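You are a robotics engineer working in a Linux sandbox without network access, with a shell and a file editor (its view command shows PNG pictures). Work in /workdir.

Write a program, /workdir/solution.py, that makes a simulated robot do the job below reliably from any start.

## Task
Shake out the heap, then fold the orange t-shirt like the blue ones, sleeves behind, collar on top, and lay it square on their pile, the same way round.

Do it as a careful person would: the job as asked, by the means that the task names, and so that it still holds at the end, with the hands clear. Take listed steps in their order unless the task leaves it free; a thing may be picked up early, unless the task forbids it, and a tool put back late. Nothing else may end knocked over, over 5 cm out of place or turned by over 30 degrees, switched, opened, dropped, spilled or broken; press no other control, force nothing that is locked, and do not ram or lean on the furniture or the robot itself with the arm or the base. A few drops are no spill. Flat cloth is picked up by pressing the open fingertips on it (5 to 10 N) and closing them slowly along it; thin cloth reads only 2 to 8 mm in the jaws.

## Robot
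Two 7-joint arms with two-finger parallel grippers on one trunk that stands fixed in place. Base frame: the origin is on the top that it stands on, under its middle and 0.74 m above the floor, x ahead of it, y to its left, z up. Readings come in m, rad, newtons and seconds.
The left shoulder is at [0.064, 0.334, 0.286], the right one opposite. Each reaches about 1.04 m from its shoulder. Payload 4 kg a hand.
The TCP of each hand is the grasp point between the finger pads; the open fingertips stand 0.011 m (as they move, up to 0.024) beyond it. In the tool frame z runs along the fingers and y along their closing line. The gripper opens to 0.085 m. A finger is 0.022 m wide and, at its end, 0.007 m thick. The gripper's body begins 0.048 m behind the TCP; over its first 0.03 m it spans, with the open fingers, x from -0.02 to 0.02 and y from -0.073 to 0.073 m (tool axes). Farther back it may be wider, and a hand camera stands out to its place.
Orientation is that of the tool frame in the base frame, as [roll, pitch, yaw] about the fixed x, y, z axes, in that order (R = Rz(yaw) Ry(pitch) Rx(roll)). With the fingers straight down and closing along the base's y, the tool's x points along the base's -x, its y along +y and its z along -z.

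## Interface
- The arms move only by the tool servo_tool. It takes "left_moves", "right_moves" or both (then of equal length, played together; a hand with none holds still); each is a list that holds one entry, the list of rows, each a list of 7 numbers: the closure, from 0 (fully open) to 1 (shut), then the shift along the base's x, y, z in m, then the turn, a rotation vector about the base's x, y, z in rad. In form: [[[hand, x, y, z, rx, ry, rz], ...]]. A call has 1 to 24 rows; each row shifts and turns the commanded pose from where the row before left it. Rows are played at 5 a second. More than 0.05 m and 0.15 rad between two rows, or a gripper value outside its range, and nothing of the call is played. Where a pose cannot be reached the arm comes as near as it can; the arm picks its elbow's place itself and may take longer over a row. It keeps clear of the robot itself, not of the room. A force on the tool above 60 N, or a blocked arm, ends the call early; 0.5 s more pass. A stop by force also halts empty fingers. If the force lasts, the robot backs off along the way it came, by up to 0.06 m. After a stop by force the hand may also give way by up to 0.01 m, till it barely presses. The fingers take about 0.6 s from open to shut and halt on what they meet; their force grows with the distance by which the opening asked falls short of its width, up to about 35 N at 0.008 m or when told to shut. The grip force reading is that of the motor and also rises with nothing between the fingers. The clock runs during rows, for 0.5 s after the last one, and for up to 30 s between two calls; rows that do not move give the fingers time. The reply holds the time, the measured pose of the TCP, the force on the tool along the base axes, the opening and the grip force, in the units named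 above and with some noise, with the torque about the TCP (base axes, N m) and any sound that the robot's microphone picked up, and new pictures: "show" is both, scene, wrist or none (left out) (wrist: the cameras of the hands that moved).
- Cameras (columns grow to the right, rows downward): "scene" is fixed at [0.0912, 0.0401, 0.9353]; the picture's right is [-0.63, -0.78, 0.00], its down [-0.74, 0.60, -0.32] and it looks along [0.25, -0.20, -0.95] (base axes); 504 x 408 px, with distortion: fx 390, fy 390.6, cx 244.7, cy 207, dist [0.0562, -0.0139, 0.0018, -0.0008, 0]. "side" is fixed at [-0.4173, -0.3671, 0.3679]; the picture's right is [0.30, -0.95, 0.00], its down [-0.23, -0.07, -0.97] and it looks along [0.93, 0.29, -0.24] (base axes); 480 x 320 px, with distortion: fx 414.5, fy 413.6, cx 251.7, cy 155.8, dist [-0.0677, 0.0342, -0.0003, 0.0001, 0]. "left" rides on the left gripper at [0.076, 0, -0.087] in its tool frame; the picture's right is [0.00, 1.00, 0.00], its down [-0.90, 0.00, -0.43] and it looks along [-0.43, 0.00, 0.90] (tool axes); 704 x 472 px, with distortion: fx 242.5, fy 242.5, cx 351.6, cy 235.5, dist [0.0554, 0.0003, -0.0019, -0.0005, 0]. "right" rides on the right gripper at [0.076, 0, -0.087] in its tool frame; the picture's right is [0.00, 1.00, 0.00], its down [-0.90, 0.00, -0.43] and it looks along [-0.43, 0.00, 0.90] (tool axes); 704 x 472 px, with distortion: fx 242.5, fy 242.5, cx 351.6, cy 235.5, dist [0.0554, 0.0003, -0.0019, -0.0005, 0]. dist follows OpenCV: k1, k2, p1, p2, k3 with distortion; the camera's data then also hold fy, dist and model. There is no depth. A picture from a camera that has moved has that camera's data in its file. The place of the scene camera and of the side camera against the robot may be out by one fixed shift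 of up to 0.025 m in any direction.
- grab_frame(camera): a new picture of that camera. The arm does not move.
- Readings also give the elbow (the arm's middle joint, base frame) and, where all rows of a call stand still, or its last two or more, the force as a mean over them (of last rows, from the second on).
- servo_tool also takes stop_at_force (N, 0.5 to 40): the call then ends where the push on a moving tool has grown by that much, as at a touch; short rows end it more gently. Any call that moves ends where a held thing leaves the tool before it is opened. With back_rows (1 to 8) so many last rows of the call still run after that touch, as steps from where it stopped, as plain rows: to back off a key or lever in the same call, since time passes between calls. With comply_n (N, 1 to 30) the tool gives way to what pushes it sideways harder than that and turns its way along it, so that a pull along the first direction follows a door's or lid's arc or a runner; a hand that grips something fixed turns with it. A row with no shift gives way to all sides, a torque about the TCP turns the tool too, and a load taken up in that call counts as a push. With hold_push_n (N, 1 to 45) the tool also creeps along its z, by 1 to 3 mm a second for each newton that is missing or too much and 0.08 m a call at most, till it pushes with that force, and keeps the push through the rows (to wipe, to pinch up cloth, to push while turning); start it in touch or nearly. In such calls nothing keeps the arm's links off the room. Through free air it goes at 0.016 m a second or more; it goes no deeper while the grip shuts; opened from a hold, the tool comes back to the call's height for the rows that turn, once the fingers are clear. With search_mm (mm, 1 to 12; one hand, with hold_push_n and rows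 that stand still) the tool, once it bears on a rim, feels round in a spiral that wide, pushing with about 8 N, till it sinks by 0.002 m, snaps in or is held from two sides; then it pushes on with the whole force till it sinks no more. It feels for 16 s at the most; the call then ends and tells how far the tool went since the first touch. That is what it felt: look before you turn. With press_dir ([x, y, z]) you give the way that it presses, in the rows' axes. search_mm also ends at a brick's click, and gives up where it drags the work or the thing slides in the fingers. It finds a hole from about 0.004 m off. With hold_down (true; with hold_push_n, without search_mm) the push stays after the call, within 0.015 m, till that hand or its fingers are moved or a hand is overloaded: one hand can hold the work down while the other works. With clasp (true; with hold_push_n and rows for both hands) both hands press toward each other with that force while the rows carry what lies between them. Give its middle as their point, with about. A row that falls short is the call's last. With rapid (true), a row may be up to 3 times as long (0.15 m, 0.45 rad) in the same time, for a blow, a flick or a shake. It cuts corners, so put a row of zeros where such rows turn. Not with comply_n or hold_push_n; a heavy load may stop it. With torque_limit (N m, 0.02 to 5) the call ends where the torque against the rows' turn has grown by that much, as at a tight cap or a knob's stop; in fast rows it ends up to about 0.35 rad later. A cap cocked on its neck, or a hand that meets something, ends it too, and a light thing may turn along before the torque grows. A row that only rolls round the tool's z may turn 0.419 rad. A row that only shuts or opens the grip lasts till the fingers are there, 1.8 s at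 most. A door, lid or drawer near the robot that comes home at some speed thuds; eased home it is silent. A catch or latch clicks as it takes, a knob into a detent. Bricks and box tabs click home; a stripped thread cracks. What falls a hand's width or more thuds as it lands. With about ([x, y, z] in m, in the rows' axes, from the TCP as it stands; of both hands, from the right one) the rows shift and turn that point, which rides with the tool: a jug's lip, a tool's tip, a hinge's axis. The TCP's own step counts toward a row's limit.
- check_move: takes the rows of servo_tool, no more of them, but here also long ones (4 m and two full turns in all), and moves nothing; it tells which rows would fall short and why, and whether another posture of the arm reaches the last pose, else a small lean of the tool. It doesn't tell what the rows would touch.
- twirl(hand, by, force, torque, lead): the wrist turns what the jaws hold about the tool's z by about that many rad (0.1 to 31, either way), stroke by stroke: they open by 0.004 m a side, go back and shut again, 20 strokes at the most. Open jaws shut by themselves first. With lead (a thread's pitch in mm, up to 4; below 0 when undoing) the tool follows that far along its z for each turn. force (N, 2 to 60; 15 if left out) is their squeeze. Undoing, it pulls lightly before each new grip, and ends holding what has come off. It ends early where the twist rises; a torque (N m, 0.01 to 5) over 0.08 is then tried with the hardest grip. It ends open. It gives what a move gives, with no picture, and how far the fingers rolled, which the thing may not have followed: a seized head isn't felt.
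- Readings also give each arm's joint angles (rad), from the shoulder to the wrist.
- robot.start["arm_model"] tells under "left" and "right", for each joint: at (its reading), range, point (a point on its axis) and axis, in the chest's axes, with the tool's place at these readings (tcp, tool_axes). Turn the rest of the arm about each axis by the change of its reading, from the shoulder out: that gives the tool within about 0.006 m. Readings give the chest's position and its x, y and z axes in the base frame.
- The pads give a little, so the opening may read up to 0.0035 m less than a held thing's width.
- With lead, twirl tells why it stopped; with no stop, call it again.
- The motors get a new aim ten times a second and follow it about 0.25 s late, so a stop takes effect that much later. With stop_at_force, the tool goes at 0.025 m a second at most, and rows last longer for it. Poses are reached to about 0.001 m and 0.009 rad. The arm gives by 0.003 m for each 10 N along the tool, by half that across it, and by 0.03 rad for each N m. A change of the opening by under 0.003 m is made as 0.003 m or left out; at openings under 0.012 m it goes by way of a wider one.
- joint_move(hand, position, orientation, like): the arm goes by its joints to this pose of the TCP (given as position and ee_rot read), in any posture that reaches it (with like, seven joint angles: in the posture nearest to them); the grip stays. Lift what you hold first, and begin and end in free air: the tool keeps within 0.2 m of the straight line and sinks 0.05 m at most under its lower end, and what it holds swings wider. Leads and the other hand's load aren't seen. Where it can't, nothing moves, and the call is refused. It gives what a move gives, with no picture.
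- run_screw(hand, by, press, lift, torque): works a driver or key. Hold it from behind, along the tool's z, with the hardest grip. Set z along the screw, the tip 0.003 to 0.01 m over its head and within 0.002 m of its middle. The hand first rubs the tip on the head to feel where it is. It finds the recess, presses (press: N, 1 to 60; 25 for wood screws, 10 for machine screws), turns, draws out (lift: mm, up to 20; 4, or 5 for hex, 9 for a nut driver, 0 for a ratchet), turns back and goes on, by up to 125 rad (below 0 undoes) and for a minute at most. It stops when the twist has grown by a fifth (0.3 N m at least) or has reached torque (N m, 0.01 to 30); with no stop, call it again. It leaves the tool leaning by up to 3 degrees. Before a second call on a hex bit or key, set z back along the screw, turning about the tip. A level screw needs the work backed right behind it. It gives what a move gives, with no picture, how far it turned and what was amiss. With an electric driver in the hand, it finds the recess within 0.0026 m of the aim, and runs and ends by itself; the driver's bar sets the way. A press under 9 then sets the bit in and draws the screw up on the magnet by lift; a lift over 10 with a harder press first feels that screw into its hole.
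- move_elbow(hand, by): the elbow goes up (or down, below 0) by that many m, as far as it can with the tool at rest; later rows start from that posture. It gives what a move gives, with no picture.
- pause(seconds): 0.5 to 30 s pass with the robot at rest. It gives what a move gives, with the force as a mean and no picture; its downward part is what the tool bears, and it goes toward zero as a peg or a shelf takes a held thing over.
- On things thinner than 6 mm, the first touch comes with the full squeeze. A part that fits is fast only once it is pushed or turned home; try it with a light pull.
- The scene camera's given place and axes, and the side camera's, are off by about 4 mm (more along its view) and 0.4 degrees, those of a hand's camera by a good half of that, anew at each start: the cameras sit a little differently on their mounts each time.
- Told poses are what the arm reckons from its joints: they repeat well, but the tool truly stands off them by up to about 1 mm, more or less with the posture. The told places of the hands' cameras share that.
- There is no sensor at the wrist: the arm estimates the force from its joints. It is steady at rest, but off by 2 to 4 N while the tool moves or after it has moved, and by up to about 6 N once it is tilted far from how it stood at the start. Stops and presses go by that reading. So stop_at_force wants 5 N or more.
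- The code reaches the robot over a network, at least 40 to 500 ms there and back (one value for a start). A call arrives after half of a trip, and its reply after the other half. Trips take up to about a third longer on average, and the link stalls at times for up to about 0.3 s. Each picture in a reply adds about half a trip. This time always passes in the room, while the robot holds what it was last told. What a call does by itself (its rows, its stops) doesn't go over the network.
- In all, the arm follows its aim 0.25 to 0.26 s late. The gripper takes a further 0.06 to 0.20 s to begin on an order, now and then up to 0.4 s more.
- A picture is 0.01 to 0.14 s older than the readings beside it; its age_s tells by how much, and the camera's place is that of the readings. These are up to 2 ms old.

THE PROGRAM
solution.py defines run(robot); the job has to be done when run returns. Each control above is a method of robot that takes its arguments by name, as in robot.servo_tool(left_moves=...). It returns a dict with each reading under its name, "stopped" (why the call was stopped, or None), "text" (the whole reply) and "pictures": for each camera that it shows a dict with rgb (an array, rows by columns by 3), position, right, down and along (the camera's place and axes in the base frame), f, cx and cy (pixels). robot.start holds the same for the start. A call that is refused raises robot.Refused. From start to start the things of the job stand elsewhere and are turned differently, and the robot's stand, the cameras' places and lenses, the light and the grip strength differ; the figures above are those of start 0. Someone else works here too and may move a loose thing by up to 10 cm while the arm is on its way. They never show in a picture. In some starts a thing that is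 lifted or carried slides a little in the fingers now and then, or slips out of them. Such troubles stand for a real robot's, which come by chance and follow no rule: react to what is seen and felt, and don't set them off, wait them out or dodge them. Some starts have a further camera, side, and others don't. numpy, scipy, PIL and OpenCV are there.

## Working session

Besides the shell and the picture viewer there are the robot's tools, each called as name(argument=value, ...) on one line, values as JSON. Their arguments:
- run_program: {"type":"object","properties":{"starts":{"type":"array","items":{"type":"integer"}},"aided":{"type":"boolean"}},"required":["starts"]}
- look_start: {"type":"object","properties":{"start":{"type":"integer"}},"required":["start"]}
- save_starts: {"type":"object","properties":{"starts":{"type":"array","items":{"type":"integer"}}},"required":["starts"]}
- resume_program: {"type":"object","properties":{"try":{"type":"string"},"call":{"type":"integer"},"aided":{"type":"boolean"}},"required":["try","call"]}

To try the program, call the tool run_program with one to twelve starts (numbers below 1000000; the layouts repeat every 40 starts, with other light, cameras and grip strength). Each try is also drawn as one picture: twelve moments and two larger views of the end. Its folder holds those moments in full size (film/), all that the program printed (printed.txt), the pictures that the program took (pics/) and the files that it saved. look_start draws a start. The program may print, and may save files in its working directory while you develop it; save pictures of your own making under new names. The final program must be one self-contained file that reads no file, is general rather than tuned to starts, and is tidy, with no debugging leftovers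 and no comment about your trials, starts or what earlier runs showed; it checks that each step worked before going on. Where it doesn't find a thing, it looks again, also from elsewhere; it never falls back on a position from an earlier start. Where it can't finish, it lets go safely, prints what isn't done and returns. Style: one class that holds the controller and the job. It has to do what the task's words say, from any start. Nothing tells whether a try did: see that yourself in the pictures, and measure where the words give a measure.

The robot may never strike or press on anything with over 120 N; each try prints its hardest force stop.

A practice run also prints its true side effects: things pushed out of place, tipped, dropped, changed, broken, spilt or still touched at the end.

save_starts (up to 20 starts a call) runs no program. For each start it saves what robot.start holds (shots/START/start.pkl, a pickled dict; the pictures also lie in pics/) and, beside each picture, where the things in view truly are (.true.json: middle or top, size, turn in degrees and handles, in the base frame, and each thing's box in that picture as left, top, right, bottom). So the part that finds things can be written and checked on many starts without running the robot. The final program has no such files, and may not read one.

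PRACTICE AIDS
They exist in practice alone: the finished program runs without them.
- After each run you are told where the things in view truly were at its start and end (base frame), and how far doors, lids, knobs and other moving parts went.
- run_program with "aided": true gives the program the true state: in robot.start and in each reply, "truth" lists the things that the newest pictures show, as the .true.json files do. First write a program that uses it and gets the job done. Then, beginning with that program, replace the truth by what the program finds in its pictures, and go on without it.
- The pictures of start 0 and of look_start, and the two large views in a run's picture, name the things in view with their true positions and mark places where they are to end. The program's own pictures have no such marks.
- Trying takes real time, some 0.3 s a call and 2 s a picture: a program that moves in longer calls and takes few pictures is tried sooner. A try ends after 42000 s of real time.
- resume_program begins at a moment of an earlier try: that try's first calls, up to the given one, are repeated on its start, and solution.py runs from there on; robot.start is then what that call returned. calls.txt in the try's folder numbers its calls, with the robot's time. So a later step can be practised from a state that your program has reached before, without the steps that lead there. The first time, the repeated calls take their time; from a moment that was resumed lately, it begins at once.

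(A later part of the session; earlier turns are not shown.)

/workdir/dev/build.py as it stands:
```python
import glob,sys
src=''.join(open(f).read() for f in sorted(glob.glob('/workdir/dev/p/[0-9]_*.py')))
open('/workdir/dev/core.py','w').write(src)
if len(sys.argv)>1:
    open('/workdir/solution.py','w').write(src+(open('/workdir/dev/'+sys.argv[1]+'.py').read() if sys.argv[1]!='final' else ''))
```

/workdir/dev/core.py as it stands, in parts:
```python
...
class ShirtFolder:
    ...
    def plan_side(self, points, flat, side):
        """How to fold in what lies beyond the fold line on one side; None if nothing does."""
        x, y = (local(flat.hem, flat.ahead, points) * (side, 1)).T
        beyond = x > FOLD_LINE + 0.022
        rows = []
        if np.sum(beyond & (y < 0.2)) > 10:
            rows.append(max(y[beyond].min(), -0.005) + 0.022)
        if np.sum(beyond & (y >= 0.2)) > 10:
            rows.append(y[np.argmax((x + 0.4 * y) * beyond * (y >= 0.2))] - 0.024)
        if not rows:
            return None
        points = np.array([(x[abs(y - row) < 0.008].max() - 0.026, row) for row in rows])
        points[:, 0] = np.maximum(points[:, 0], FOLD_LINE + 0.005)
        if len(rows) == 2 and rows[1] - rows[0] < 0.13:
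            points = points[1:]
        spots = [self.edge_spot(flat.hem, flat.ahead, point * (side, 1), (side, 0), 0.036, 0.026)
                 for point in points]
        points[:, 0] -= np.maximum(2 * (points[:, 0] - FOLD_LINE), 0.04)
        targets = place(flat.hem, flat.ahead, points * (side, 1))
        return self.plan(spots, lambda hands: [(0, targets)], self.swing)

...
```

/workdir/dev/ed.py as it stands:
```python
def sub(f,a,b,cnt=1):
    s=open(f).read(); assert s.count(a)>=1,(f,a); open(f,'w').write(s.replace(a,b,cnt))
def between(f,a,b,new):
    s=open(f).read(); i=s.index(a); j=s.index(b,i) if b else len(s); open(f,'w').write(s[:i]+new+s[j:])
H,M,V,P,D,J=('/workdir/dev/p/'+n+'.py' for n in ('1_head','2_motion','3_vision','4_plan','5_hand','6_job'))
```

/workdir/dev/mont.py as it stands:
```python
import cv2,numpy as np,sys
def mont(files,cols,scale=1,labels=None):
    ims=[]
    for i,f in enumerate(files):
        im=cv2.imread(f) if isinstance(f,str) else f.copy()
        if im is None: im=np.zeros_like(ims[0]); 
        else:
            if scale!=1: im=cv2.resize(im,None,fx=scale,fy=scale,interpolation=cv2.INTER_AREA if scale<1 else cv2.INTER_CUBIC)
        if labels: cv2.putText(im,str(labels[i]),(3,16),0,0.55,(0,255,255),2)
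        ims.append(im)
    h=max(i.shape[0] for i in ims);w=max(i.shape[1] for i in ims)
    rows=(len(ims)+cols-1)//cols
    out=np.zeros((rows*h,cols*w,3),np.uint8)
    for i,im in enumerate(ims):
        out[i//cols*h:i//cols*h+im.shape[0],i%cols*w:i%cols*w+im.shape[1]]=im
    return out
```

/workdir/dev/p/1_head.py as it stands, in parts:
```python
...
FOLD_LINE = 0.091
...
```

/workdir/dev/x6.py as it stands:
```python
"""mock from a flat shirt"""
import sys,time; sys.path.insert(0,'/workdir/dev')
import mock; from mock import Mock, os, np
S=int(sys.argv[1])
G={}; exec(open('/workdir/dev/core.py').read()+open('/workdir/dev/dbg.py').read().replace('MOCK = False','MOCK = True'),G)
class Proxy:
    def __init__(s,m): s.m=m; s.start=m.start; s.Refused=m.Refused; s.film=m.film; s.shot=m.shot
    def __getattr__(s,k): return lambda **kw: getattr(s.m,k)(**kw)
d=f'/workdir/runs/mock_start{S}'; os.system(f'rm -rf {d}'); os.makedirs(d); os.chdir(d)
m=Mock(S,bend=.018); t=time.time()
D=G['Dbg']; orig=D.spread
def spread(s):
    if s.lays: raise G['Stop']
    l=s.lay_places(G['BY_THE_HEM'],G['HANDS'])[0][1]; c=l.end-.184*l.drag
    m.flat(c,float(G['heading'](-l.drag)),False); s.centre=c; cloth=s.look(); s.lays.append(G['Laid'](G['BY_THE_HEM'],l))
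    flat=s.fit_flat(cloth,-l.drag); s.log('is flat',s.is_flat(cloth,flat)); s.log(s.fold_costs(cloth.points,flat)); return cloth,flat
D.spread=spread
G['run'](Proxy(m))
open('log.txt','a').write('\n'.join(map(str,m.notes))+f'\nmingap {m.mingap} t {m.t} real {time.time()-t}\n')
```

```bash
cd /workdir; grep -n -i -E "gap|held|grip" dev/mock.py | cut -c1-260 | head -30; python3 dev/sh2.py mock 'heap|flat|side' a 20,32 0.8 7 wrap
```

```text
51:        s.cmd = {h: (s.p[h].copy(), s.R[h].copy()) for h in HANDS}; s.quiet = 0; s.mingap = 1; s.maxopen = 0
81:                      h + '_grip_width': round(w, 4), h + '_finger_force': 0, h + '_joint angles': s.arm[h].q.round(3).tolist(), h + '_elbow': s.P[h][3].tolist()})
164:            g = np.linalg.norm(S[a][:, None, :3] - S[b][:, :3], axis=2) - S[a][:, None, 3] - S[b][:, 3]; s.mingap = min(s.mingap, g.min())
168:        s.t += .1; held = any(k is not None for k in s.hold.values())
169:        if held: s.quiet = 0
171:        if s.filming and held and round(s.t * 10) % s.filming == 0: s.shot()
```

View /workdir/v/a.png

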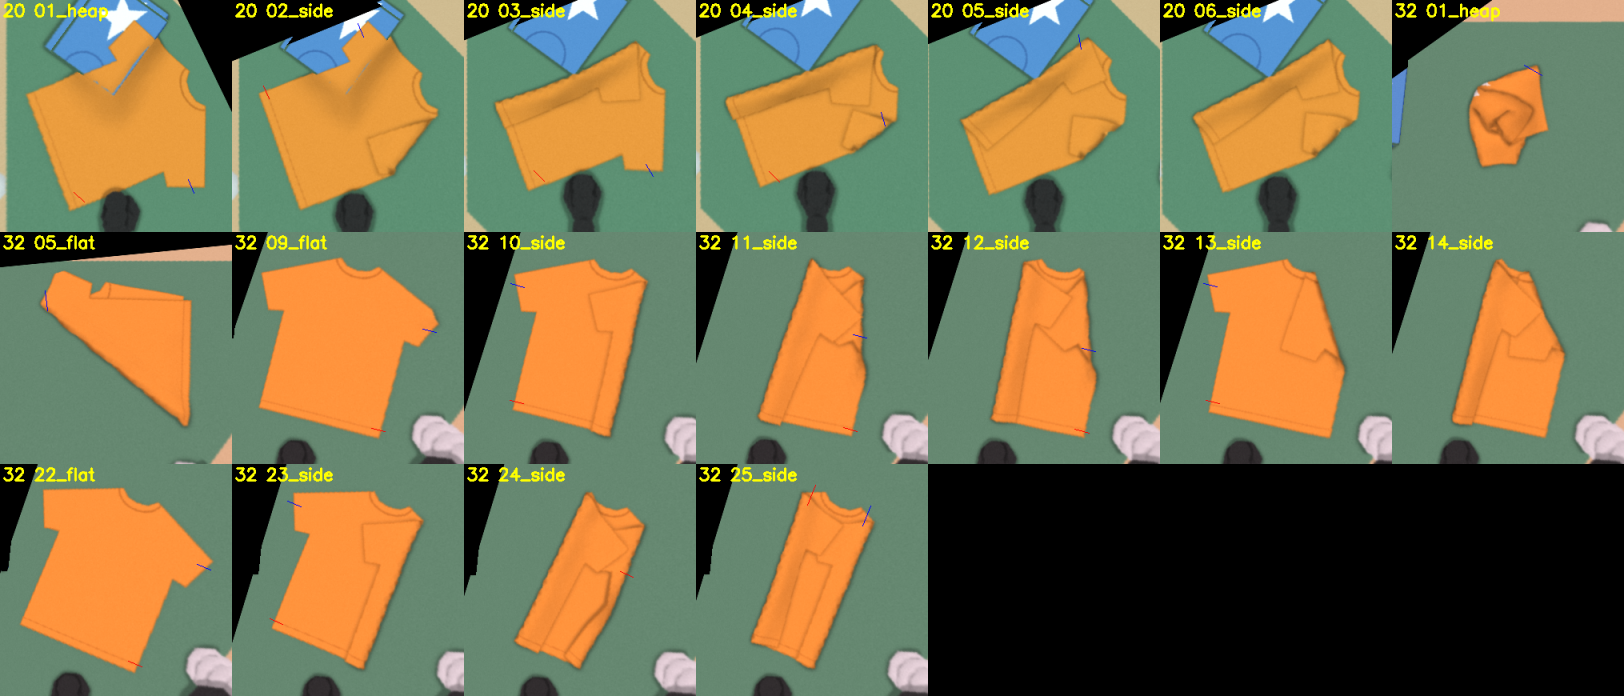

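```bash
cd /workdir; sed -n 95,185p dev/mock.py | cut -c1-240; grep -E "pinched|plan" runs/mock_start20/log.txt | cut -c1-240
```

```text
            return dict(position=np.array([.28, -.05, .12]) - a * 1.1, right=r, down=np.cross(a, r), along=a, f=420, fy=420, cx=200, cy=160, dist=[0] * 5), 400, 320
        p = s.st0['pictures'][c]; return {**{k: np.array(p[k]) for k in ('position', 'right', 'down', 'along')}, **{k: p[k] for k in ('f', 'cx', 'cy')}, 'fy': p['f'], 'dist': [0] * 5}, p['rgb'].shape[1], p['rgb'].shape[0]
    def render(s, c):
        p, W, H = s.camera(c); B = np.array([p['right'], p['down'], p['along']]); o = p['position']
        V = [C.X[:, :3]]; A = [np.c_[C.U, C.NRM[:, 2], C.NRM[:, 0] + .5 * C.NRM[:, 1]]]; T = [np.c_[C.T, np.ones(C.NT)]]; n = C.N
        ex, ey = C.BOX[1, :3], C.BOX[2, :3]; q = np.array([(-1, -1), (1, -1), (1, 1), (-1, 1)]); top = np.r_[s.pc, .042] + q[:, :1] * ex * .0945 + q[:, 1:] * ey * .1145
        V += [top, top * [1, 1, 0]]; A += [np.c_[(q + 1) * [94, 114], q]] * 2; T += [np.array([(0, 1, 2, 3), (0, 2, 3, 3)] + [t for i in range(4) for t in ((i, (i + 1) % 4, i + 4, 4), ((i + 1) % 4, i + 4, (i + 1) % 4 + 4, 4))]) + [n, n, n, 
        for h in HANDS + ('post',):
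            S = np.array(POST) if h == 'post' else spheres(s.p[h], s.R[h], s.P[h], s.w[h])
            if c == 'top': continue
            if c == 'film' and h != 'post': S = np.r_[S[:9], S[12:13], S[-6:]]
            for i, x in enumerate(S):
                if h == c and 6 <= i <= 14: continue
                V.append(x[:3] + IV * x[3]); A.append(np.c_[IV, IV[:, 0]]); T.append(np.c_[IT + n, np.full(len(IT), 5 if h == 'post' or i < 8 else 6)]); n += len(IV)
        V = (np.concatenate(V) - o) @ B.T; T = np.concatenate(T); z = np.where(V[:, 2] > .02, V[:, 2], -1)
        C.RV[:n, :3] = np.c_[V[:, 0] / z * p['f'] + p['cx'], V[:, 1] / z * p['f'] + p['cy'], 1 / z]; C.RA[:n] = np.concatenate(A); C.RT[:len(T)] = T; C.I[4:7] = len(T), W, H
        u, v = np.meshgrid((np.arange(W, dtype='f4') - p['cx']) / p['f'], (np.arange(H, dtype='f4') - p['cy']) / p['f']); d = np.stack([u, v, np.ones_like(u)], -1) @ B
        k = -o[2] / np.minimum(d[..., 2], -1e-6); g = o[:2] + d[..., :2] * k[..., None]; on = ((g @ C.TAB[:C.I[3], :2].T + C.TAB[:C.I[3], 2]) < 0).all(-1)
        C.ZB[:H, :W] = np.where(on, 1 / k, 0); C.IB[:] = 0; C.raster(); m = C.IB[:H, :W]; a = C.AB[:H, :W]
        im = np.where(on[..., None], np.float32([92, 135, 108]), np.float32([205, 175, 135]))
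        for i, f in ((1, 0), (2, 1)):
            b = a[m == i]; t = px(b[:, :2]); im[m == i] = TEX[f][t[:, 1].clip(0, 449), t[:, 0].clip(0, 499)] * (.55 + .45 * np.abs(b[:, 2] * .95 + .25 * b[:, 3]))[:, None]
        t = np.int32(a[m == 3]); im[m == 3] = PTEX[t[:, 1].clip(0, 228), t[:, 0].clip(0, 188)]; im[m == 4] = 40, 75, 120
        im[m == 5] = 45; im[m == 6] = 200 + 30 * a[m == 6][:, 2:3]
        zb = C.ZB[:H, :W]; dep = 1 / np.maximum(zb, .5); im *= (1 - np.clip((dep - cv2.GaussianBlur(dep, (0, 0), 2.5)) * 50, 0, .3) * (zb > 0))[..., None]
        p['rgb'] = np.clip(cv2.GaussianBlur(im, (0, 0), .7) * s.tint + s.rng.normal(0, 2, (H, W, 1)), 0, 255).astype('u1'); return p
    def grab_frame(s, camera): s.wait(.3); return s.reply([camera])
    def pause(s, seconds): s.wait(seconds); return s.reply()
    def wait(s, t):
        for k in range(int(round(t / .1))): s.tick({h: (s.p[h], s.R[h], s.w[h]) for h in HANDS})
    def shot(s, tag=''):
        im = s.render('film')['rgb'][..., ::-1].copy(); cv2.putText(im, f'{s.t:.1f} {tag}', (3, 16), 0, .5, (0, 255, 255), 1); s.film.append(im)
    def catch(s, h):
        L = (C.X[:, :3] - s.p[h]) @ s.R[h]; w = s.w[h]
        ok = (abs(L[:, 0]) < .0125) & (abs(L[:, 1]) < w / 2 + .009) & (L[:, 2] < ext(w) + .0065) & (L[:, 2] > -.05) & (C.W > 0)
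        if not ok.any(): return
        i = np.nonzero(ok)[0]; L = L[i]; lay = np.clip(ext(w) - L[:, 2], 0, .03)
        y = L[:, 1]; lo, hi = max(y.min() - .006, -w / 2), min(y.max() + .006, w / 2); m = (lo + hi) / 2; half = (hi - lo) / 2
        E = np.c_[L[:, 0], np.tanh((y - m) / .004) * (.0022 + lay * .3), .021 - np.clip(half - abs(y - m), -.0, .05) * .9 - lay * .5]
        s.hold[h] = dict(i=i, L=L, E=E, w=w); C.W[i] = 0
        C.TH[:, HANDS.index(h)] = i[np.argmin(C.GEO[:, i], axis=1)]
    def drop(s, h):
        if s.hold[h] is not None: C.W[s.hold[h]['i']] = 1; s.hold[h] = None; C.TH[:, HANDS.index(h)] = -1
    def tick(s, goal):
        """0.1 s"""
        moving = False
        for h in HANDS:
            p, R, w = goal[h]; w = np.clip(w, s.w[h] - .016, s.w[h] + .016)
            if w < s.w[h] - 1e-4 and s.hold[h] is None and s.w[h] > .008: s.catch(h)
            if w > s.w[h] + 1e-4 and w > .012: s.drop(h)
            mv = np.abs(p - s.p[h]).max() > 1e-5 or np.abs(R - s.R[h]).max() > 1e-4
            if mv:
                s.p[h], s.R[h], s.P[h], _ = s.arm[h].ik(p, R); e = np.linalg.norm(s.p[h] - p); a = Rot.from_matrix(s.R[h] @ R.T).magnitude()
                if e > .004 or a > .06: s.note(f'short {h} {e:.3f} {a:.2f} at {p.round(2)} q {s.arm[h].q.round(2)}')
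            k = s.hold[h]; moving |= k is not None and (mv or w != s.w[h]); s.w[h] = w
            if k is not None:
                f = np.clip(1 - w / k['w'], 0, 1); L = k['L'] + (k['E'] - k['L']) * [f, f, np.sqrt(1 - (1 - f) ** 2)]; x = s.p[h] + L @ s.R[h].T; x[:, 2] = np.maximum(x[:, 2], .002)
                C.KV[k['i'], :3] = (x - C.X[k['i'], :3]) / .1
                if s.slip and s.p[h][2] > .08 and mv and s.rng.rand() < s.slip: s.drop(h); s.note('slip ' + h)
            tips = s.p[h] + np.array([(x, y * (w / 2 + .004), ext(w)) for x in (-.011, .011) for y in (-1, 1)]) @ s.R[h].T
            d = tips[:, :2] - s.pc; g = np.where((abs(d @ C.BOX[1, :2]) < .0945) & (abs(d @ C.BOX[2, :2]) < .1145), .042, 0) - tips[:, 2]
            s.force[h] = np.array([0., 0, max(0, g.max() + .002) * 3300])
            if s.force[h][2] > 25: s.note(f'press {h} {s.force[h][2]:.0f} N at {s.p[h].round(3)}')
        if all(s.hold[h] is not None for h in HANDS):
            a, b = s.hold['left']['i'], s.hold['right']['i']; over = (np.linalg.norm(C.X[a, None, :3] - C.X[b, :3], axis=2) - C.GEO[np.ix_(a, b)]).max()
            d = s.p['right'] - s.p['left']; f = max(0, over) * 300 * d / np.linalg.norm(d); s.force['left'] += f; s.force['right'] -= f
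            if over > .03: s.note(f'overstretch {over:.3f}')
        S = {h: spheres(s.p[h], s.R[h], s.P[h], s.w[h]) for h in HANDS}; S['post'] = np.array(POST); S['l'] = S['left'][:15]; S['r'] = S['right'][:15]; S['lb'] = S['left'][-9:]; S['rb'] = S['right'][-9:]
        for a, b in (('left', 'right'), ('left', 'post'), ('right', 'post'), ('l', 'lb'), ('r', 'rb')):
            g = np.linalg.norm(S[a][:, None, :3] - S[b][:, :3], axis=2) - S[a][:, None, 3] - S[b][:, 3]; s.mingap = min(s.mingap, g.min())
            if g.min() < 0: s.note(f'HIT {a}-{b} {g.min():.3f} {divmod(int(g.argmin()), g.shape[1])} L{s.p["left"].round(2)} R{s.p["right"].round(2)}')
        for h in HANDS:
            if (S[h][4:15, 2] - S[h][4:15, 3]).min() < 0: s.note('HIT table ' + h)
        s.t += .1; held = any(k is not None for k in s.hold.values())
        if held: s.quiet = 0
        if s.quiet < 12: C.advance(80); s.quiet += 1
        if s.filming and held and round(s.t * 10) % s.filming == 0: s.shot()
    def servo_tool(s, left_moves=None, right_moves=None, rapid=False, stop_at_force=None, show=None, **kw):
        mv = {h: np.array(m[0], float) for h, m in (('left', left_moves), ('right', right_moves)) if m}; n = len(next(iter(mv.values()))); k = 3 if rapid else 1
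        for m in mv.values():
            if len(m) != n or not 1 <= n <= 24 or np.linalg.norm(m[:, 1:4], axis=1).max() > .05 * k or np.linalg.norm(m[:, 4:], axis=1).max() > .15 * k or m[:, 0].min() < 0 or m[:, 0].max() > 1: raise Refused('bad rows')
        s.wait(.2); f0 = {h: s.force[h].copy() for h in mv}; aim = {h: [(s.p[h], s.R[h], s.w[h])] for h in HANDS}
        for i in range(n):
            sub = 2
            if stop_at_force: sub = max(2, int(max(np.linalg.norm(m[i, 1:4]) for m in mv.values()) / .0025))
            if all(np.linalg.norm(m[i, 1:]) < .001 for m in mv.values()) and any(m[i, 0] != s.c[h] for h, m in mv.items()): sub = 8
            for h in HANDS:
                r = mv[h][i] if h in mv else np.r_[s.c[h], np.zeros(6)]; s.c[h] = r[0]
                for j in range(sub):
                    p, R, w = aim[h][-1]; aim[h].append((p + r[1:4] / sub, Rot.from_rotvec(r[4:] / sub).as_matrix() @ R, .085 * (1 - r[0])))
        N = len(aim['left']); stopped = None
   plan 7.1 (0.1s) [[0.034, 0.116], [0.083, -0.176]] {'l': [0.05, 0.12, 0.03, -0.77, 0.17, -0.17], 'r': [0.08, -0.17, 0.03, 1.98, -0.14, 0.33]} 
   plan 0.7 (0.1s) [[0.279, 0.211], [0.44, -0.023]] {'l': [0.28, 0.21, 0.03, -1.16, 0.05, -0.11], 'r': [0.44, -0.02, 0.07, 1.98, -0.0, 0.0]} 
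   plan 5.7 (0.1s) [[0.36, -0.13], [0.224, -0.189]] {'l': [0.36, -0.13, 0.03, 0.28, 0.23, 0.07], 'r': [0.23, -0.19, 0.03, 0.67, 0.09, 0.07]} 
   plan 7.1 (0.1s) [[0.034, 0.116], [0.083, -0.176]] {'l': [0.05, 0.12, 0.03, -0.77, 0.17, -0.17], 'r': [0.08, -0.17, 0.03, 1.98, -0.14, 0.33]} 
[56s 34 #23] pinched l [0.05, 0.118, 0.026] F[0.7, -4.2, 8.4] w0.005 r [0.08, -0.169, 0.026] F[0.1, 4.0, 10.0] w0.005
   plan 0.7 (0.1s) [[0.279, 0.213], [0.436, -0.024]] {'l': [0.28, 0.21, 0.03, -1.16, 0.05, -0.11], 'r': [0.44, -0.02, 0.07, 1.98, -0.0, 0.0]} 
[90s 39 #37] pinched l [0.28, 0.21, 0.025] F[1.6, -0.1, 6.2] w0.005 r [0.436, -0.025, 0.066] F[0.6, 0.2, 6.9] w0.005
   plan 9.9 (0.1s) [[0.037, 0.117], [0.073, -0.168]] {'l': [0.05, 0.12, 0.03, -0.77, 0.17, -0.17], 'r': [0.07, -0.16, 0.03, 2.11, -0.18, 0.31]} 
[132s 44 #52] pinched l [0.052, 0.119, 0.026] F[1.2, -0.8, 6.5] w0.005 r [0.069, -0.161, 0.026] F[0.3, 1.3, 8.3] w0.005
   plan 6.7 (0.1s) [[0.039, 0.118], [0.181, -0.175]] {'l': [0.04, 0.11, 0.03, -0.77, 0.17, -0.17], 'r': [0.19, -0.16, 0.03, 1.85, -0.07, 0.23]} 
[174s 54 #67] pinched l [0.043, 0.115, 0.026] F[1.3, -3.4, 7.3] w0.005 r [0.192, -0.165, 0.026] F[-2.5, 2.5, 7.7] w0.005
   plan 1.2 (0.0s) [[0.368, -0.095]] {'r': [0.37, -0.09, 0.02, 1.72, -0.0, 0.0]} 
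[201s 60 #79] pinched l [0.36, 0.5, 0.33] F[-0.4, -0.4, 0.7] w0.085 r [0.368, -0.095, 0.024] F[-0.1, -1.5, 5.1] w0.005
```

```bash
cd /workdir/dev; cat > e16.py <<'E'
from ed import *
sub(J,'''        points[:, 0] -= np.maximum(2 * (points[:, 0] - FOLD_LINE), 0.04)''','''        points[:, 0] -= np.maximum(2 * (points[:, 0] - FOLD_LINE) + 0.012 * (points[:, 1] < 0.2), 0.04)''')
E
python3 e16.py; cd ..; python3 dev/build.py dbg; timeout 300 python3 dev/x6.py 4 2>&1 | tail -5;  grep -E "LAY|SETBACK|STACK|shape|flat \[|strip|Traceback|Error|HIT|mingap|route" runs/mock_start4/log.txt | cut -c1-220; cp -r dev/p dev/p012
```

```text
   flat [0.102 0.002] -36.9 1.0 -0.219 0.233
   strip [0.095 0.001] -37.8 1.0 [-0.094 -0.008] [0.09  0.416] [np.float64(0.179), np.float64(0.176), np.float64(0.17), np.float64(0.165), np.float64(0.167)]
STACK BAD [[-0.121, -0.112, 0.142, 0.151], [-0.108, -0.103, 0.125, 0.133]]
  LAY back 9.4 ([0.38, -0.27], -45, 1)
[248s 81 #94] SETBACK the shirt no longer lies flat l [0.36, 0.5, 0.33] F[-0.0, -0.7, -0.3] w0.085 r [0.333, -0.223, 0.463] F[-0.1, -0.6, -0.1] w0.085
mingap 0.015644573077419476 t 249.99999999999008 real 80.98607516288757
```

run_program(starts=[2029,2020,2015,2018,2012,2004,2007,2001,2027,2013,2030,2022], aided=true)

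```text
start 2029: the program ran to its end; ended at 625 s after 246 calls; force stops 0; side effects: none; picture: runs/012_start2029/film.png
truly, at the start (base frame, m): orange t-shirt middle [0.081, -0.151, 0.028], its own corners (two of the hem, then the upper outer ends) [[0.137, -0.119, 0.002], [0.055, -0.079, 0.002], [0.014, -0.081, 0.001], [0.17, -0.177, 0.001]], the middle of its top edge [-0.004, -0.208, 0.002], 20% lying open; folded blue t-shirt middle [0.412, 0.053, 0.031], turned 56.0 degrees; folded blue t-shirt middle [0.412, 0.056, 0.01], turned 53.0 degrees
truly, at the end (base frame, m): orange t-shirt middle [0.203, -0.001, 0.01], its own corners (two of the hem, then the upper outer ends) [[0.038, 0.198, 0.015], [0.329, 0.212, 0.022], [0.366, -0.081, 0.001], [0.036, -0.121, 0.002]], the middle of its top edge [0.24, -0.204, 0.003], 77% lying open

start 2020: the program ran to its end; ended at 643 s after 294 calls; force stops 0; side effects: none; picture: runs/012_start2020/film.png
truly, at the start (base frame, m): orange t-shirt middle [0.146, -0.165, 0.028], its own corners (two of the hem, then the upper outer ends) [[0.181, -0.221, 0.002], [0.218, -0.137, 0.002], [0.214, -0.097, 0.001], [0.124, -0.256, 0.001]], the middle of its top edge [0.086, -0.083, 0.002], 20% lying open; folded blue t-shirt middle [0.441, 0.029, 0.031], turned 54.0 degrees; folded blue t-shirt middle [0.441, 0.033, 0.01], turned 51.0 degrees
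truly, at the end (base frame, m): orange t-shirt middle [0.231, -0.119, 0.009], its own corners (two of the hem, then the upper outer ends) [[-0.01, -0.197, 0.002], [0.258, -0.363, 0.004], [0.486, -0.144, 0.014], [0.074, 0.078, 0.004]], the middle of its top edge [0.281, -0.029, 0.002], 69% lying open
truly, parts that move: spares box right side turns from 90 (shut) to 0 (open) degrees: 0 at the start, 0 to 0 on the way, 0 at the end

start 2015: the program ran to its end; ended at 594 s after 240 calls; force stops 0; side effects: none; picture: runs/012_start2015/film.png
truly, at the start (base frame, m): orange t-shirt middle [0.146, -0.094, 0.028], its own corners (two of the hem, then the upper outer ends) [[0.182, -0.149, 0.002], [0.217, -0.064, 0.002], [0.212, -0.024, 0.001], [0.126, -0.185, 0.001]], the middle of its top edge [0.085, -0.013, 0.002], 20% lying open; folded blue t-shirt middle [0.445, 0.095, 0.031], turned 46.0 degrees; folded blue t-shirt middle [0.452, 0.1, 0.01], turned 43.0 degrees
truly, at the end (base frame, m): orange t-shirt middle [0.216, 0.123, 0.01], its own corners (two of the hem, then the upper outer ends) [[0.075, -0.1, 0.008], [0.37, -0.041, 0.002], [0.429, 0.257, 0.001], [-0.025, 0.204, 0.001]], the middle of its top edge [0.226, 0.151, 0.002], 71% lying open

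start 2018: the program ran to its end; ended at 561 s after 244 calls; force stops 0; side effects: none; picture: runs/012_start2018/film.png
truly, at the start (base frame, m): orange t-shirt middle [0.187, -0.19, 0.028], its own corners (two of the hem, then the upper outer ends) [[0.252, -0.177, 0.002], [0.186, -0.113, 0.002], [0.147, -0.103, 0.001], [0.264, -0.243, 0.001]], the middle of its top edge [0.089, -0.217, 0.002], 20% lying open; folded blue t-shirt middle [0.457, -0.018, 0.031], turned 36.0 degrees; folded blue t-shirt middle [0.468, -0.01, 0.01], turned 34.0 degrees
truly, at the end (base frame, m): orange t-shirt middle [0.333, -0.229, 0.017], its own corners (two of the hem, then the upper outer ends) [[0.235, -0.12, 0.008], [0.342, -0.066, 0.006], [0.365, -0.148, 0.006], [0.19, -0.255, 0.013]], the middle of its top edge [0.356, -0.226, 0.055], 34% lying open

start 2012: the program ran to its end; ended at 647 s after 271 calls; force stops 0; side effects: none; picture: runs/012_start2012/film.png
truly, at the start (base frame, m): orange t-shirt middle [0.16, -0.191, 0.027], its own corners (two of the hem, then the upper outer ends) [[0.15, -0.196, 0.001], [0.209, -0.198, 0.001], [0.249, -0.201, 0.002], [0.068, -0.185, 0.001]], the middle of its top edge [0.244, -0.258, 0.003], 24% lying open; folded blue t-shirt middle [0.449, -0.006, 0.031], turned 50.0 degrees; folded blue t-shirt middle [0.452, -0.001, 0.01], turned 47.0 degrees
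truly, at the end (base frame, m): orange t-shirt middle [0.461, 0.004, 0.056], its own corners (two of the hem, then the upper outer ends) [[0.378, 0.073, 0.052], [0.429, 0.118, 0.052], [0.474, 0.023, 0.058], [0.403, 0.015, 0.062]], the middle of its top edge [0.377, 0.053, 0.069], 25% lying open; folded blue t-shirt middle [0.453, -0.001, 0.031], turned 49.0 degrees; folded blue t-shirt middle [0.452, 0.0, 0.01], turned 47.0 degrees
truly, parts that move: spares box right side turns from 90 (shut) to 0 (open) degrees: 0 at the start, 0 to 0 on the way, 0 at the end

start 2004: the program ran to its end; ended at 639 s after 279 calls; force stops 0; side effects: none; picture: runs/012_start2004/film.png
truly, at the start (base frame, m): orange t-shirt middle [0.181, -0.181, 0.028], its own corners (two of the hem, then the upper outer ends) [[0.199, -0.118, 0.002], [0.112, -0.147, 0.002], [0.085, -0.177, 0.001], [0.263, -0.137, 0.001]], the middle of its top edge [0.159, -0.281, 0.002], 20% lying open; folded blue t-shirt middle [0.482, 0.015, 0.031], turned 40.0 degrees; folded blue t-shirt middle [0.493, 0.023, 0.01], turned 37.0 degrees
truly, at the end (base frame, m): orange t-shirt middle [0.284, -0.032, 0.009], its own corners (two of the hem, then the upper outer ends) [[0.545, -0.162, 0.003], [0.257, -0.187, 0.007], [0.148, 0.124, 0.011], [0.241, -0.163, 0.001]], the middle of its top edge [0.159, 0.08, 0.002], 42% lying open

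start 2007: the program ran to its end; ended at 630 s after 244 calls; force stops 0; side effects: none; picture: runs/012_start2007/film.png
truly, at the start (base frame, m): orange t-shirt middle [0.196, -0.16, 0.027], its own corners (two of the hem, then the upper outer ends) [[0.188, -0.167, 0.001], [0.245, -0.154, 0.001], [0.284, -0.147, 0.002], [0.106, -0.178, 0.001]], the middle of its top edge [0.294, -0.203, 0.003], 24% lying open; folded blue t-shirt middle [0.509, 0.046, 0.031], turned 32.0 degrees; folded blue t-shirt middle [0.519, 0.051, 0.01], turned 29.0 degrees
truly, at the end (base frame, m): orange t-shirt middle [0.283, -0.073, 0.016], its own corners (two of the hem, then the upper outer ends) [[0.281, 0.01, 0.022], [0.128, 0.052, 0.002], [0.209, 0.09, 0.009], [0.402, -0.286, 0.006]], the middle of its top edge [0.34, -0.08, 0.002], 35% lying open

start 2001: the program ran to its end; ended at 637 s after 284 calls; force stops 0; side effects: none; picture: runs/012_start2001/film.png
truly, at the start (base frame, m): orange t-shirt middle [0.208, -0.172, 0.027], its own corners (two of the hem, then the upper outer ends) [[0.209, -0.182, 0.001], [0.228, -0.127, 0.001], [0.241, -0.089, 0.002], [0.177, -0.259, 0.001]], the middle of its top edge [0.295, -0.109, 0.003], 24% lying open; folded blue t-shirt middle [0.559, 0.057, 0.031], turned 53.0 degrees; folded blue t-shirt middle [0.56, 0.061, 0.01], turned 51.0 degrees
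truly, at the end (base frame, m): orange t-shirt middle [0.359, 0.011, 0.01], its own corners (two of the hem, then the upper outer ends) [[0.215, 0.07, 0.008], [0.339, 0.252, 0.002], [0.202, 0.048, 0.001], [0.425, -0.184, 0.006]], the middle of its top edge [0.379, -0.136, 0.002], 52% lying open

start 2027: the program ran to its end; ended at 661 s after 302 calls; force stops 0; side effects: none; picture: runs/012_start2027/film.png
truly, at the start (base frame, m): orange t-shirt middle [0.201, -0.155, 0.028], its own corners (two of the hem, then the upper outer ends) [[0.136, -0.16, 0.002], [0.193, -0.232, 0.002], [0.23, -0.247, 0.001], [0.132, -0.093, 0.001]], the middle of its top edge [0.302, -0.141, 0.002], 20% lying open; folded blue t-shirt middle [0.553, 0.068, 0.031], turned 55.0 degrees; folded blue t-shirt middle [0.553, 0.071, 0.01], turned 52.0 degrees
truly, at the end (base frame, m): orange t-shirt middle [0.266, -0.108, 0.022], its own corners (two of the hem, then the upper outer ends) [[0.333, -0.317, 0.008], [0.223, -0.13, 0.038], [0.291, -0.044, 0.007], [0.255, -0.011, 0.039]], the middle of its top edge [0.224, -0.085, 0.026], 31% lying open

start 2013: the program ran to its end; ended at 636 s after 262 calls; force stops 0; side effects: none; picture: runs/012_start2013/film.png
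truly, at the start (base frame, m): orange t-shirt middle [0.248, -0.122, 0.027], its own corners (two of the hem, then the upper outer ends) [[0.244, -0.132, 0.001], [0.288, -0.093, 0.001], [0.319, -0.067, 0.002], [0.179, -0.182, 0.001]], the middle of its top edge [0.355, -0.111, 0.003], 24% lying open; folded blue t-shirt middle [0.328, 0.241, 0.031], turned 109.0 degrees
truly, at the end (base frame, m): orange t-shirt middle [0.218, -0.354, 0.011], its own corners (two of the hem, then the upper outer ends) [[0.302, -0.261, 0.011], [0.123, -0.14, 0.018], [0.343, -0.283, 0.001], [0.126, -0.553, 0.007]], the middle of its top edge [0.297, -0.499, 0.009], 50% lying open; folded blue t-shirt middle [0.329, 0.241, 0.031], turned 109.0 degrees; folded blue t-shirt middle [0.326, 0.246, 0.01], turned 106.0 degrees

start 2030: the program ran to its end; ended at 635 s after 256 calls; force stops 0; side effects: none; picture: runs/012_start2030/film.png
truly, at the start (base frame, m): orange t-shirt middle [0.362, -0.07, 0.028], its own corners (two of the hem, then the upper outer ends) [[0.379, -0.134, 0.002], [0.438, -0.063, 0.002], [0.446, -0.024, 0.001], [0.315, -0.151, 0.001]], the middle of its top edge [0.328, 0.026, 0.002], 20% lying open; folded blue t-shirt middle [0.426, 0.311, 0.031], turned 74.0 degrees; folded blue t-shirt middle [0.431, 0.319, 0.01], turned 71.0 degrees
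truly, at the end (base frame, m): orange t-shirt middle [0.296, -0.046, 0.007], its own corners (two of the hem, then the upper outer ends) [[0.078, -0.162, 0.009], [0.364, -0.3, 0.002], [0.551, -0.049, 0.002], [0.133, 0.122, 0.005]], the middle of its top edge [0.298, -0.007, 0.002], 73% lying open; folded blue t-shirt middle [0.426, 0.311, 0.031], turned 74.0 degrees

start 2022: the program ran to its end; ended at 498 s after 204 calls; force stops 0; side effects: none; picture: runs/012_start2022/film.png
truly, at the start (base frame, m): orange t-shirt middle [0.185, -0.198, 0.028], its own corners (two of the hem, then the upper outer ends) [[0.238, -0.236, 0.002], [0.24, -0.144, 0.002], [0.22, -0.109, 0.001], [0.2, -0.29, 0.001]], the middle of its top edge [0.098, -0.145, 0.002], 20% lying open; folded blue t-shirt middle [0.47, 0.018, 0.031], turned 71.0 degrees; folded blue t-shirt middle [0.476, 0.027, 0.01], turned 68.0 degrees
truly, at the end (base frame, m): orange t-shirt middle [0.454, 0.014, 0.053], its own corners (two of the hem, then the upper outer ends) [[0.377, -0.026, 0.043], [0.367, 0.076, 0.042], [0.472, 0.051, 0.055], [0.483, -0.085, 0.003]], the middle of its top edge [0.365, 0.064, 0.058], 28% lying open; folded blue t-shirt middle [0.47, 0.018, 0.031], turned 71.0 degrees; folded blue t-shirt middle [0.476, 0.027, 0.01], turned 68.0 degrees
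```

```bash
cd /workdir; for d in runs/012_start*; do echo "== $d"; grep -E "LAY|SETBACK|STACK|shape|flat \[|strip|Traceback|stopped|is flat" $d/log.txt | sed -E 's/np.float64//g; s/ l \[.*//; s/corners/c/; s/cuffs/s/; s/True/T/g; s/False/F/g; s/^ +//; s/LAY //' | cut -c1-130 | tr '\n' ';' ; echo; done
```

```text
== runs/012_start2001
rope 1.0 ([0.39, -0.28], -67, 1);diam 1.2 ([0.42, 0.04], 14, -1);shape 0.94 None c T s T;sleeves 0.6 ([0.38, 0.02], 52, 1);shape 0.93 None c T s T;flat 11.5 ([0.25, 0.15], 105, -1);flat [0.243 0.162] -72.4 1.0 -0.186 0.176;is flat T;strip [0.246 0.169] -72.1 1.0 [-0.092 -0.009] [0.094 0.433] [(0.167), (0.179), (0.182), (0.178), (0.178)];STACK BAD [[-0.091, -0.085, 0.085, 0.088], [-0.109, -0.106, 0.091, 0.101]];back 3.9 ([0.42, -0.19], -30, 1);[408s 4997 #175] SETBACK the shirt no longer lies flat;rope 0.5 ([0.39, -0.28], -67, 1);diam 1.1 ([0.42, 0.04], 14, -1);shape 0.93 None c T s T;sleeves 0.8 ([0.38, 0.02], 52, 1);shape 0.74 None c F s F;rope 0.5 ([0.36, 0.29], 75, 1);diam 1.2 ([0.42, 0.04], 14, 1);
== runs/012_start2004
rope 1.5 ([0.34, -0.32], -67, 1);flap 0.7 ([0.34, -0.32], -67, 1);rope 0.6 ([0.34, -0.33], -67, 1);diam 3.6 ([0.34, -0.03], 52, -1);shape 0.94 T c F s T;sleeves 2.1 ([0.34, -0.03], 52, 1);shape 0.96 T c T s T;flat 22.3 ([0.12, -0.01], 142, -1);flat [0.096 0.   ] -40.5 1.0 -0.164 0.209;is flat F;shape 0.92 T c F s T;sleeves 7.8 ([0.14, -0.28], -120, 1);shape 0.95 None c T s T;flat 32.5 ([0.15, -0.01], 135, -1);flat [0.138 0.02 ] -50.5 1.0 -0.179 0.193;is flat T;strip [0.136 0.025] -50.8 1.0 [-0.098 -0.007] [0.098 0.435] [(0.187), (0.194), (0.189), (0.176), (0.176)];STACK BAD [[-0.083, -0.077, 0.087, 0.095], [-0.091, -0.086, 0.119, 0.131]];back 8.0 ([0.38, -0.27], -45, 1);[556s 7345 #239] SETBACK the shirt no longer lies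 flat;rope 0.6 ([0.34, -0.33], -67, 1);diam 3.6 ([0.34, -0.03], 52, -1);
== runs/012_start2007
rope 0.7 ([0.39, -0.28], -59, 1);diam 2.6 ([0.41, 0.05], 14, -1);shape 0.63 None c F s F;rope 0.5 ([0.36, -0.32], -67, 1);diam 3.8 ([0.38, 0.02], 45, -1);shape 0.95 T c F s T;sleeves 2.4 ([0.36, 0.0], 52, 1);shape 0.97 None c T s T;flat 17.3 ([0.2, 0.16], 112, -1);flat [0.183 0.178] -62.7 1.0 -0.168 0.192;is flat F;shape 0.91 F c T s T;flat 21.6 ([0.17, 0.21], 112, -1);flat [0.159 0.233] -66.6 1.0 -0.171 0.191;is flat T;strip [0.163 0.243] -67.5 0.93 [-0.09  -0.009] [0.091 0.437] [(0.173), (0.178), (0.172), (0.166), (0.16)];STACK BAD [[-0.109, -0.103, 0.098, 0.101], [-0.106, -0.102, 0.107, 0.12]];back 7.9 ([0.41, -0.2], -30, 1);[575s 7766 #225] SETBACK the shirt no longer lies flat;rope 0.5 ([0.39, -0.28], -59, 1);
== runs/012_start2012
rope 2.0 ([0.33, -0.33], -67, 1);rope 1.3 ([0.38, -0.25], -59, 1);diam 5.7 ([0.09, -0.32], -157, 1);shape 0.92 T c F s T;sleeves 6.4 ([0.28, 0.16], 82, 1);shape 0.93 None c T s T;flat 18.8 ([0.14, -0.01], 135, -1);flat [ 0.112 -0.003] -44.2 1.0 -0.167 0.193;is flat F;shape 0.91 F c T s T;swap 4.9 ([0.22, 0.18], 90, -1);shape 0.91 F c T s T;flat 36.6 ([0.14, -0.01], 135, -1);flat [ 0.107 -0.014] -43.1 1.0 -0.161 0.195;is flat F;shape 0.92 F c T s T;sleeves 6.2 ([0.34, -0.04], 52, 1);shape 0.93 None c T s T;flat 31.8 ([0.14, -0.01], 135, -1);flat [0.114 0.007] -46.1 1.0 -0.168 0.2;is flat T;stopped: stopped in row 3 (right hand): the force on the tool changed by as much as was asked; the  [[-0.4, -0.4, 1.8], [0.3, -1.2;strip [0.114 0.016] -46.3 1.0 [-0.1  -0.01] [0.096 0.425] [(0.17), (0.19), (0.191), (0.183), (0.178)];STACK BAD [[-0.085, -0.08, 0.112, 0.122], [-0.093, -0.088, 0.11, 0.116]];
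== runs/012_start2013
rope 1.0 ([0.47, -0.28], -45, 1);diam 0.2 ([0.15, -0.35], -172, 1);shape 0.95 None c F s T;sleeves 0.9 ([0.33, 0.0], 59, 1);shape 0.94 None c T s T;flat 8.8 ([0.14, -0.01], 135, -1);flat [0.104 0.   ] -42.5 0.98 -0.191 0.211;is flat T;strip [0.106 0.007] -43.5 1.0 [-0.1   -0.011] [0.098 0.435] [(0.188), (0.197), (0.194), (0.187), (0.187)];STACK BAD [[-0.117, -0.108, 0.116, 0.123], [-0.115, -0.103, 0.108, 0.12]];back 9.6 ([0.42, -0.24], -30, 1);stopped: stopped in row 3 (left hand): the force on the tool changed by as much as was asked; the c [[-0.5, -0.2, 4.4], [-1.8, -0.;[418s 4930 #174] SETBACK the shirt no longer lies flat;rope 1.0 ([0.47, -0.28], -45, 1);diam 0.2 ([0.15, -0.35], -172, 1);shape 0.93 T c T s F;flat 14.8 ([0.14, -0.01], 135, -1);flat [0.128 0.007] -42.5 0.0 -0.142 0.167;is flat F;shape 0.79 T c F s F;diam 0.9 ([0.15, -0.35], -172, -1);
== runs/012_start2015
rope 2.1 ([0.33, 0.36], 67, 1);rope 2.7 ([0.33, 0.36], 67, 1);rope 2.8 ([0.47, 0.34], 29, 1);rope 2.9 ([0.44, -0.12], -37, 1);rope 2.8 ([0.36, -0.2], -59, 1);flap 1.9 ([0.33, 0.36], 67, 1);diam 8.2 ([0.34, 0.13], -37, 1);shape 0.89 None c F s T;sleeves 3.0 ([0.31, 0.05], 59, 1);shape 0.96 None c T s T;flat 28.3 ([0.12, 0.21], 119, -1);flat [0.116 0.226] -59.0 0.99 -0.167 0.19;is flat F;shape 0.9 F c T s F;flat 35.4 ([0.12, 0.21], 119, -1);stopped: stopped in row 3 (left hand): the force on the tool changed by as much as was asked; the c [[0.9, 0.7, 0.3], [0.2, -0.4, ;flat [0.103 0.221] -58.2 0.99 -0.161 0.183;is flat F;shape 0.86 F c F s F;diam 10.4 ([0.34, 0.13], -37, -1);shape 0.8 None c F s T;sleeves 6.6 ([0.2, 0.23], 97, 1);
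== runs/012_start2018
rope 1.8 ([0.33, -0.33], -67, 1);flap 1.2 ([0.38, -0.25], -59, 1);rope 1.2 ([0.38, -0.25], -59, 1);flap 1.3 ([0.33, -0.33], -67, 1);stopped: stopped in row 3 (left hand): the force on the tool changed by as much as was asked; the c [[1.6, 0.5, 3.7], [-0.2, 0.5, ;rope 1.3 ([0.33, -0.33], -67, 1);diam 10.0 ([0.09, -0.32], -157, 1);shape 0.64 None c F s T;rope 1.2 ([0.38, 0.26], 59, 1);flap 1.2 ([0.33, -0.33], -67, 1);rope 1.5 ([0.38, -0.32], -59, 1);flap 1.5 ([0.38, 0.26], 59, 1);rope 1.3 ([0.38, -0.32], -59, 1);rope 2.1 ([0.3, -0.4], -75, 1);flap 1.7 ([0.38, -0.32], -59, 1);
== runs/012_start2020
rope 2.5 ([0.33, 0.31], 67, 1);flap 2.2 ([0.5, 0.26], 14, 1);diam 7.8 ([0.38, 0.08], -30, 1);shape 0.77 T c F s T;sleeves 2.8 ([0.33, -0.01], 52, 1);shape 0.96 T c T s T;swap 5.2 ([0.2, -0.16], -90, -1);shape 0.81 F c F s F;diam 11.1 ([0.34, 0.05], -52, -1);shape 0.69 T c T s F;rope 3.1 ([0.36, 0.31], 59, 1);diam 41.4 ([0.38, 0.07], -45, 1);shape 0.82 None c F s T;sleeves 5.4 ([0.33, 0.02], 59, 1);shape 0.96 T c T s T;swap 4.6 ([0.23, -0.14], -82, -1);shape 0.82 F c F s F;diam 11.8 ([0.34, 0.08], -37, 1);shape 0.8 None c T s T;sleeves 6.0 ([0.3, -0.03], 59, 1);
== runs/012_start2022
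rope 0.9 ([0.38, -0.3], -59, 1);flap 0.8 ([0.38, -0.3], -59, 1);diam 4.7 ([0.36, -0.01], 45, -1);shape 0.93 None c F s T;sleeves 4.2 ([0.25, 0.18], 90, 1);shape 0.95 None c T s T;flat 16.1 ([0.12, -0.01], 142, -1);flat [0.075 0.011] -38.8 0.97 -0.178 0.178;is flat T;stopped: stopped in row 3 (right hand): the force on the tool changed by as much as was asked; the  [[1.2, 0.3, -0.5], [-0.7, 0.7,;strip [0.081 0.017] -41.2 1.0 [-0.098 -0.011] [0.103 0.422] [(0.174), (0.187), (0.19), (0.183), (0.173)];STACK BAD [[-0.119, -0.109, 0.09, 0.097], [-0.09, -0.077, 0.126, 0.137]];
== runs/012_start2027
rope 0.4 ([0.36, -0.32], -67, 1);rope 0.4 ([0.36, -0.3], -75, 1);rope 0.4 ([0.39, -0.3], -59, 1);flap 0.3 ([0.36, -0.32], -67, 1);rope 0.5 ([0.39, -0.28], -67, 1);diam 1.1 ([0.41, 0.04], 45, -1);shape 0.93 T c F s T;sleeves 1.2 ([0.38, 0.02], 52, 1);shape 0.93 None c T s T;flat 19.0 ([0.25, 0.15], 105, -1);flat [0.237 0.159] -72.8 1.0 -0.209 0.2;is flat T;strip [0.236 0.159] -71.8 1.0 [-0.096 -0.01 ] [0.095 0.437] [(0.183), (0.188), (0.188), (0.185), (0.184)];STACK OK [[-0.103, -0.096, 0.087, 0.092], [-0.111, -0.103, 0.111, 0.12]];back 9.2 ([0.44, -0.19], -30, 1);stopped: stopped in row 3 (left hand): the force on the tool changed by as much as was asked; the c [[-2.2, -0.8, 4.7], [-0.6, -0.;strip [0.133 0.002] -30.9 0.0 [-0.098 -0.013] [0.101 0.377] [(0.176), (0.18), (0.181), (0.179), (0.147)];[623s 7854 #284] SETBACK the sides are not folded in evenly;rope 1.4 ([0.36, -0.32], -67, 1);
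== runs/012_start2029
rope 4.5 ([0.31, 0.28], 67, 1);flap 3.6 ([0.34, -0.22], -59, 1);diam 14.7 ([0.33, 0.02], -52, -1);shape 0.95 T c T s T;swap 7.3 ([0.22, -0.16], -82, -1);shape 0.77 F c F s F;rope 4.2 ([0.34, -0.22], -59, 1);diam 14.5 ([0.12, -0.12], -165, 1);shape 0.8 T c F s T;sleeves 23.7 ([0.31, 0.0], 52, -1);shape 0.89 T c T s F;swap 40.5 ([0.22, -0.19], -90, -1);shape 0.77 F c F s F;diam 13.1 ([0.12, -0.12], -165, -1);shape 0.93 T c F s T;sleeves 53.4 ([0.31, 0.04], 59, -1);shape 0.91 T c T s T;flat 56.8 ([0.18, 0.18], 90, -1);
== runs/012_start2030
rope 0.5 ([0.41, -0.28], -59, 1);flap 0.4 ([0.41, -0.28], -59, 1);diam 0.3 ([0.2, -0.32], -142, 1);shape 0.93 None c F s T;sleeves 0.4 ([0.34, 0.04], 67, 1);shape 0.95 None c T s T;flat 3.2 ([0.15, 0.02], 157, -1);flat [0.131 0.017] -19.8 1.0 -0.193 0.178;is flat T;strip [0.125 0.017] -19.4 1.0 [-0.094 -0.008] [0.095 0.425] [(0.175), (0.18), (0.183), (0.185), (0.187)];STACK OK [[-0.088, -0.081, 0.09, 0.093], [-0.099, -0.095, 0.107, 0.114]];back 3.3 ([0.47, -0.19], -22, 1);stopped: stopped in row 3 (left hand): the force on the tool changed by as much as was asked; the c [[-2.2, -0.8, 2.4], [-0.3, 0.4;[486s 6410 #197] SETBACK the shirt no longer lies flat;rope 0.5 ([0.41, -0.28], -59, 1);diam 0.4 ([0.2, -0.32], -142, 1);shape 0.96 None c F s T;sleeves 0.4 ([0.34, 0.04], 67, 1);
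```

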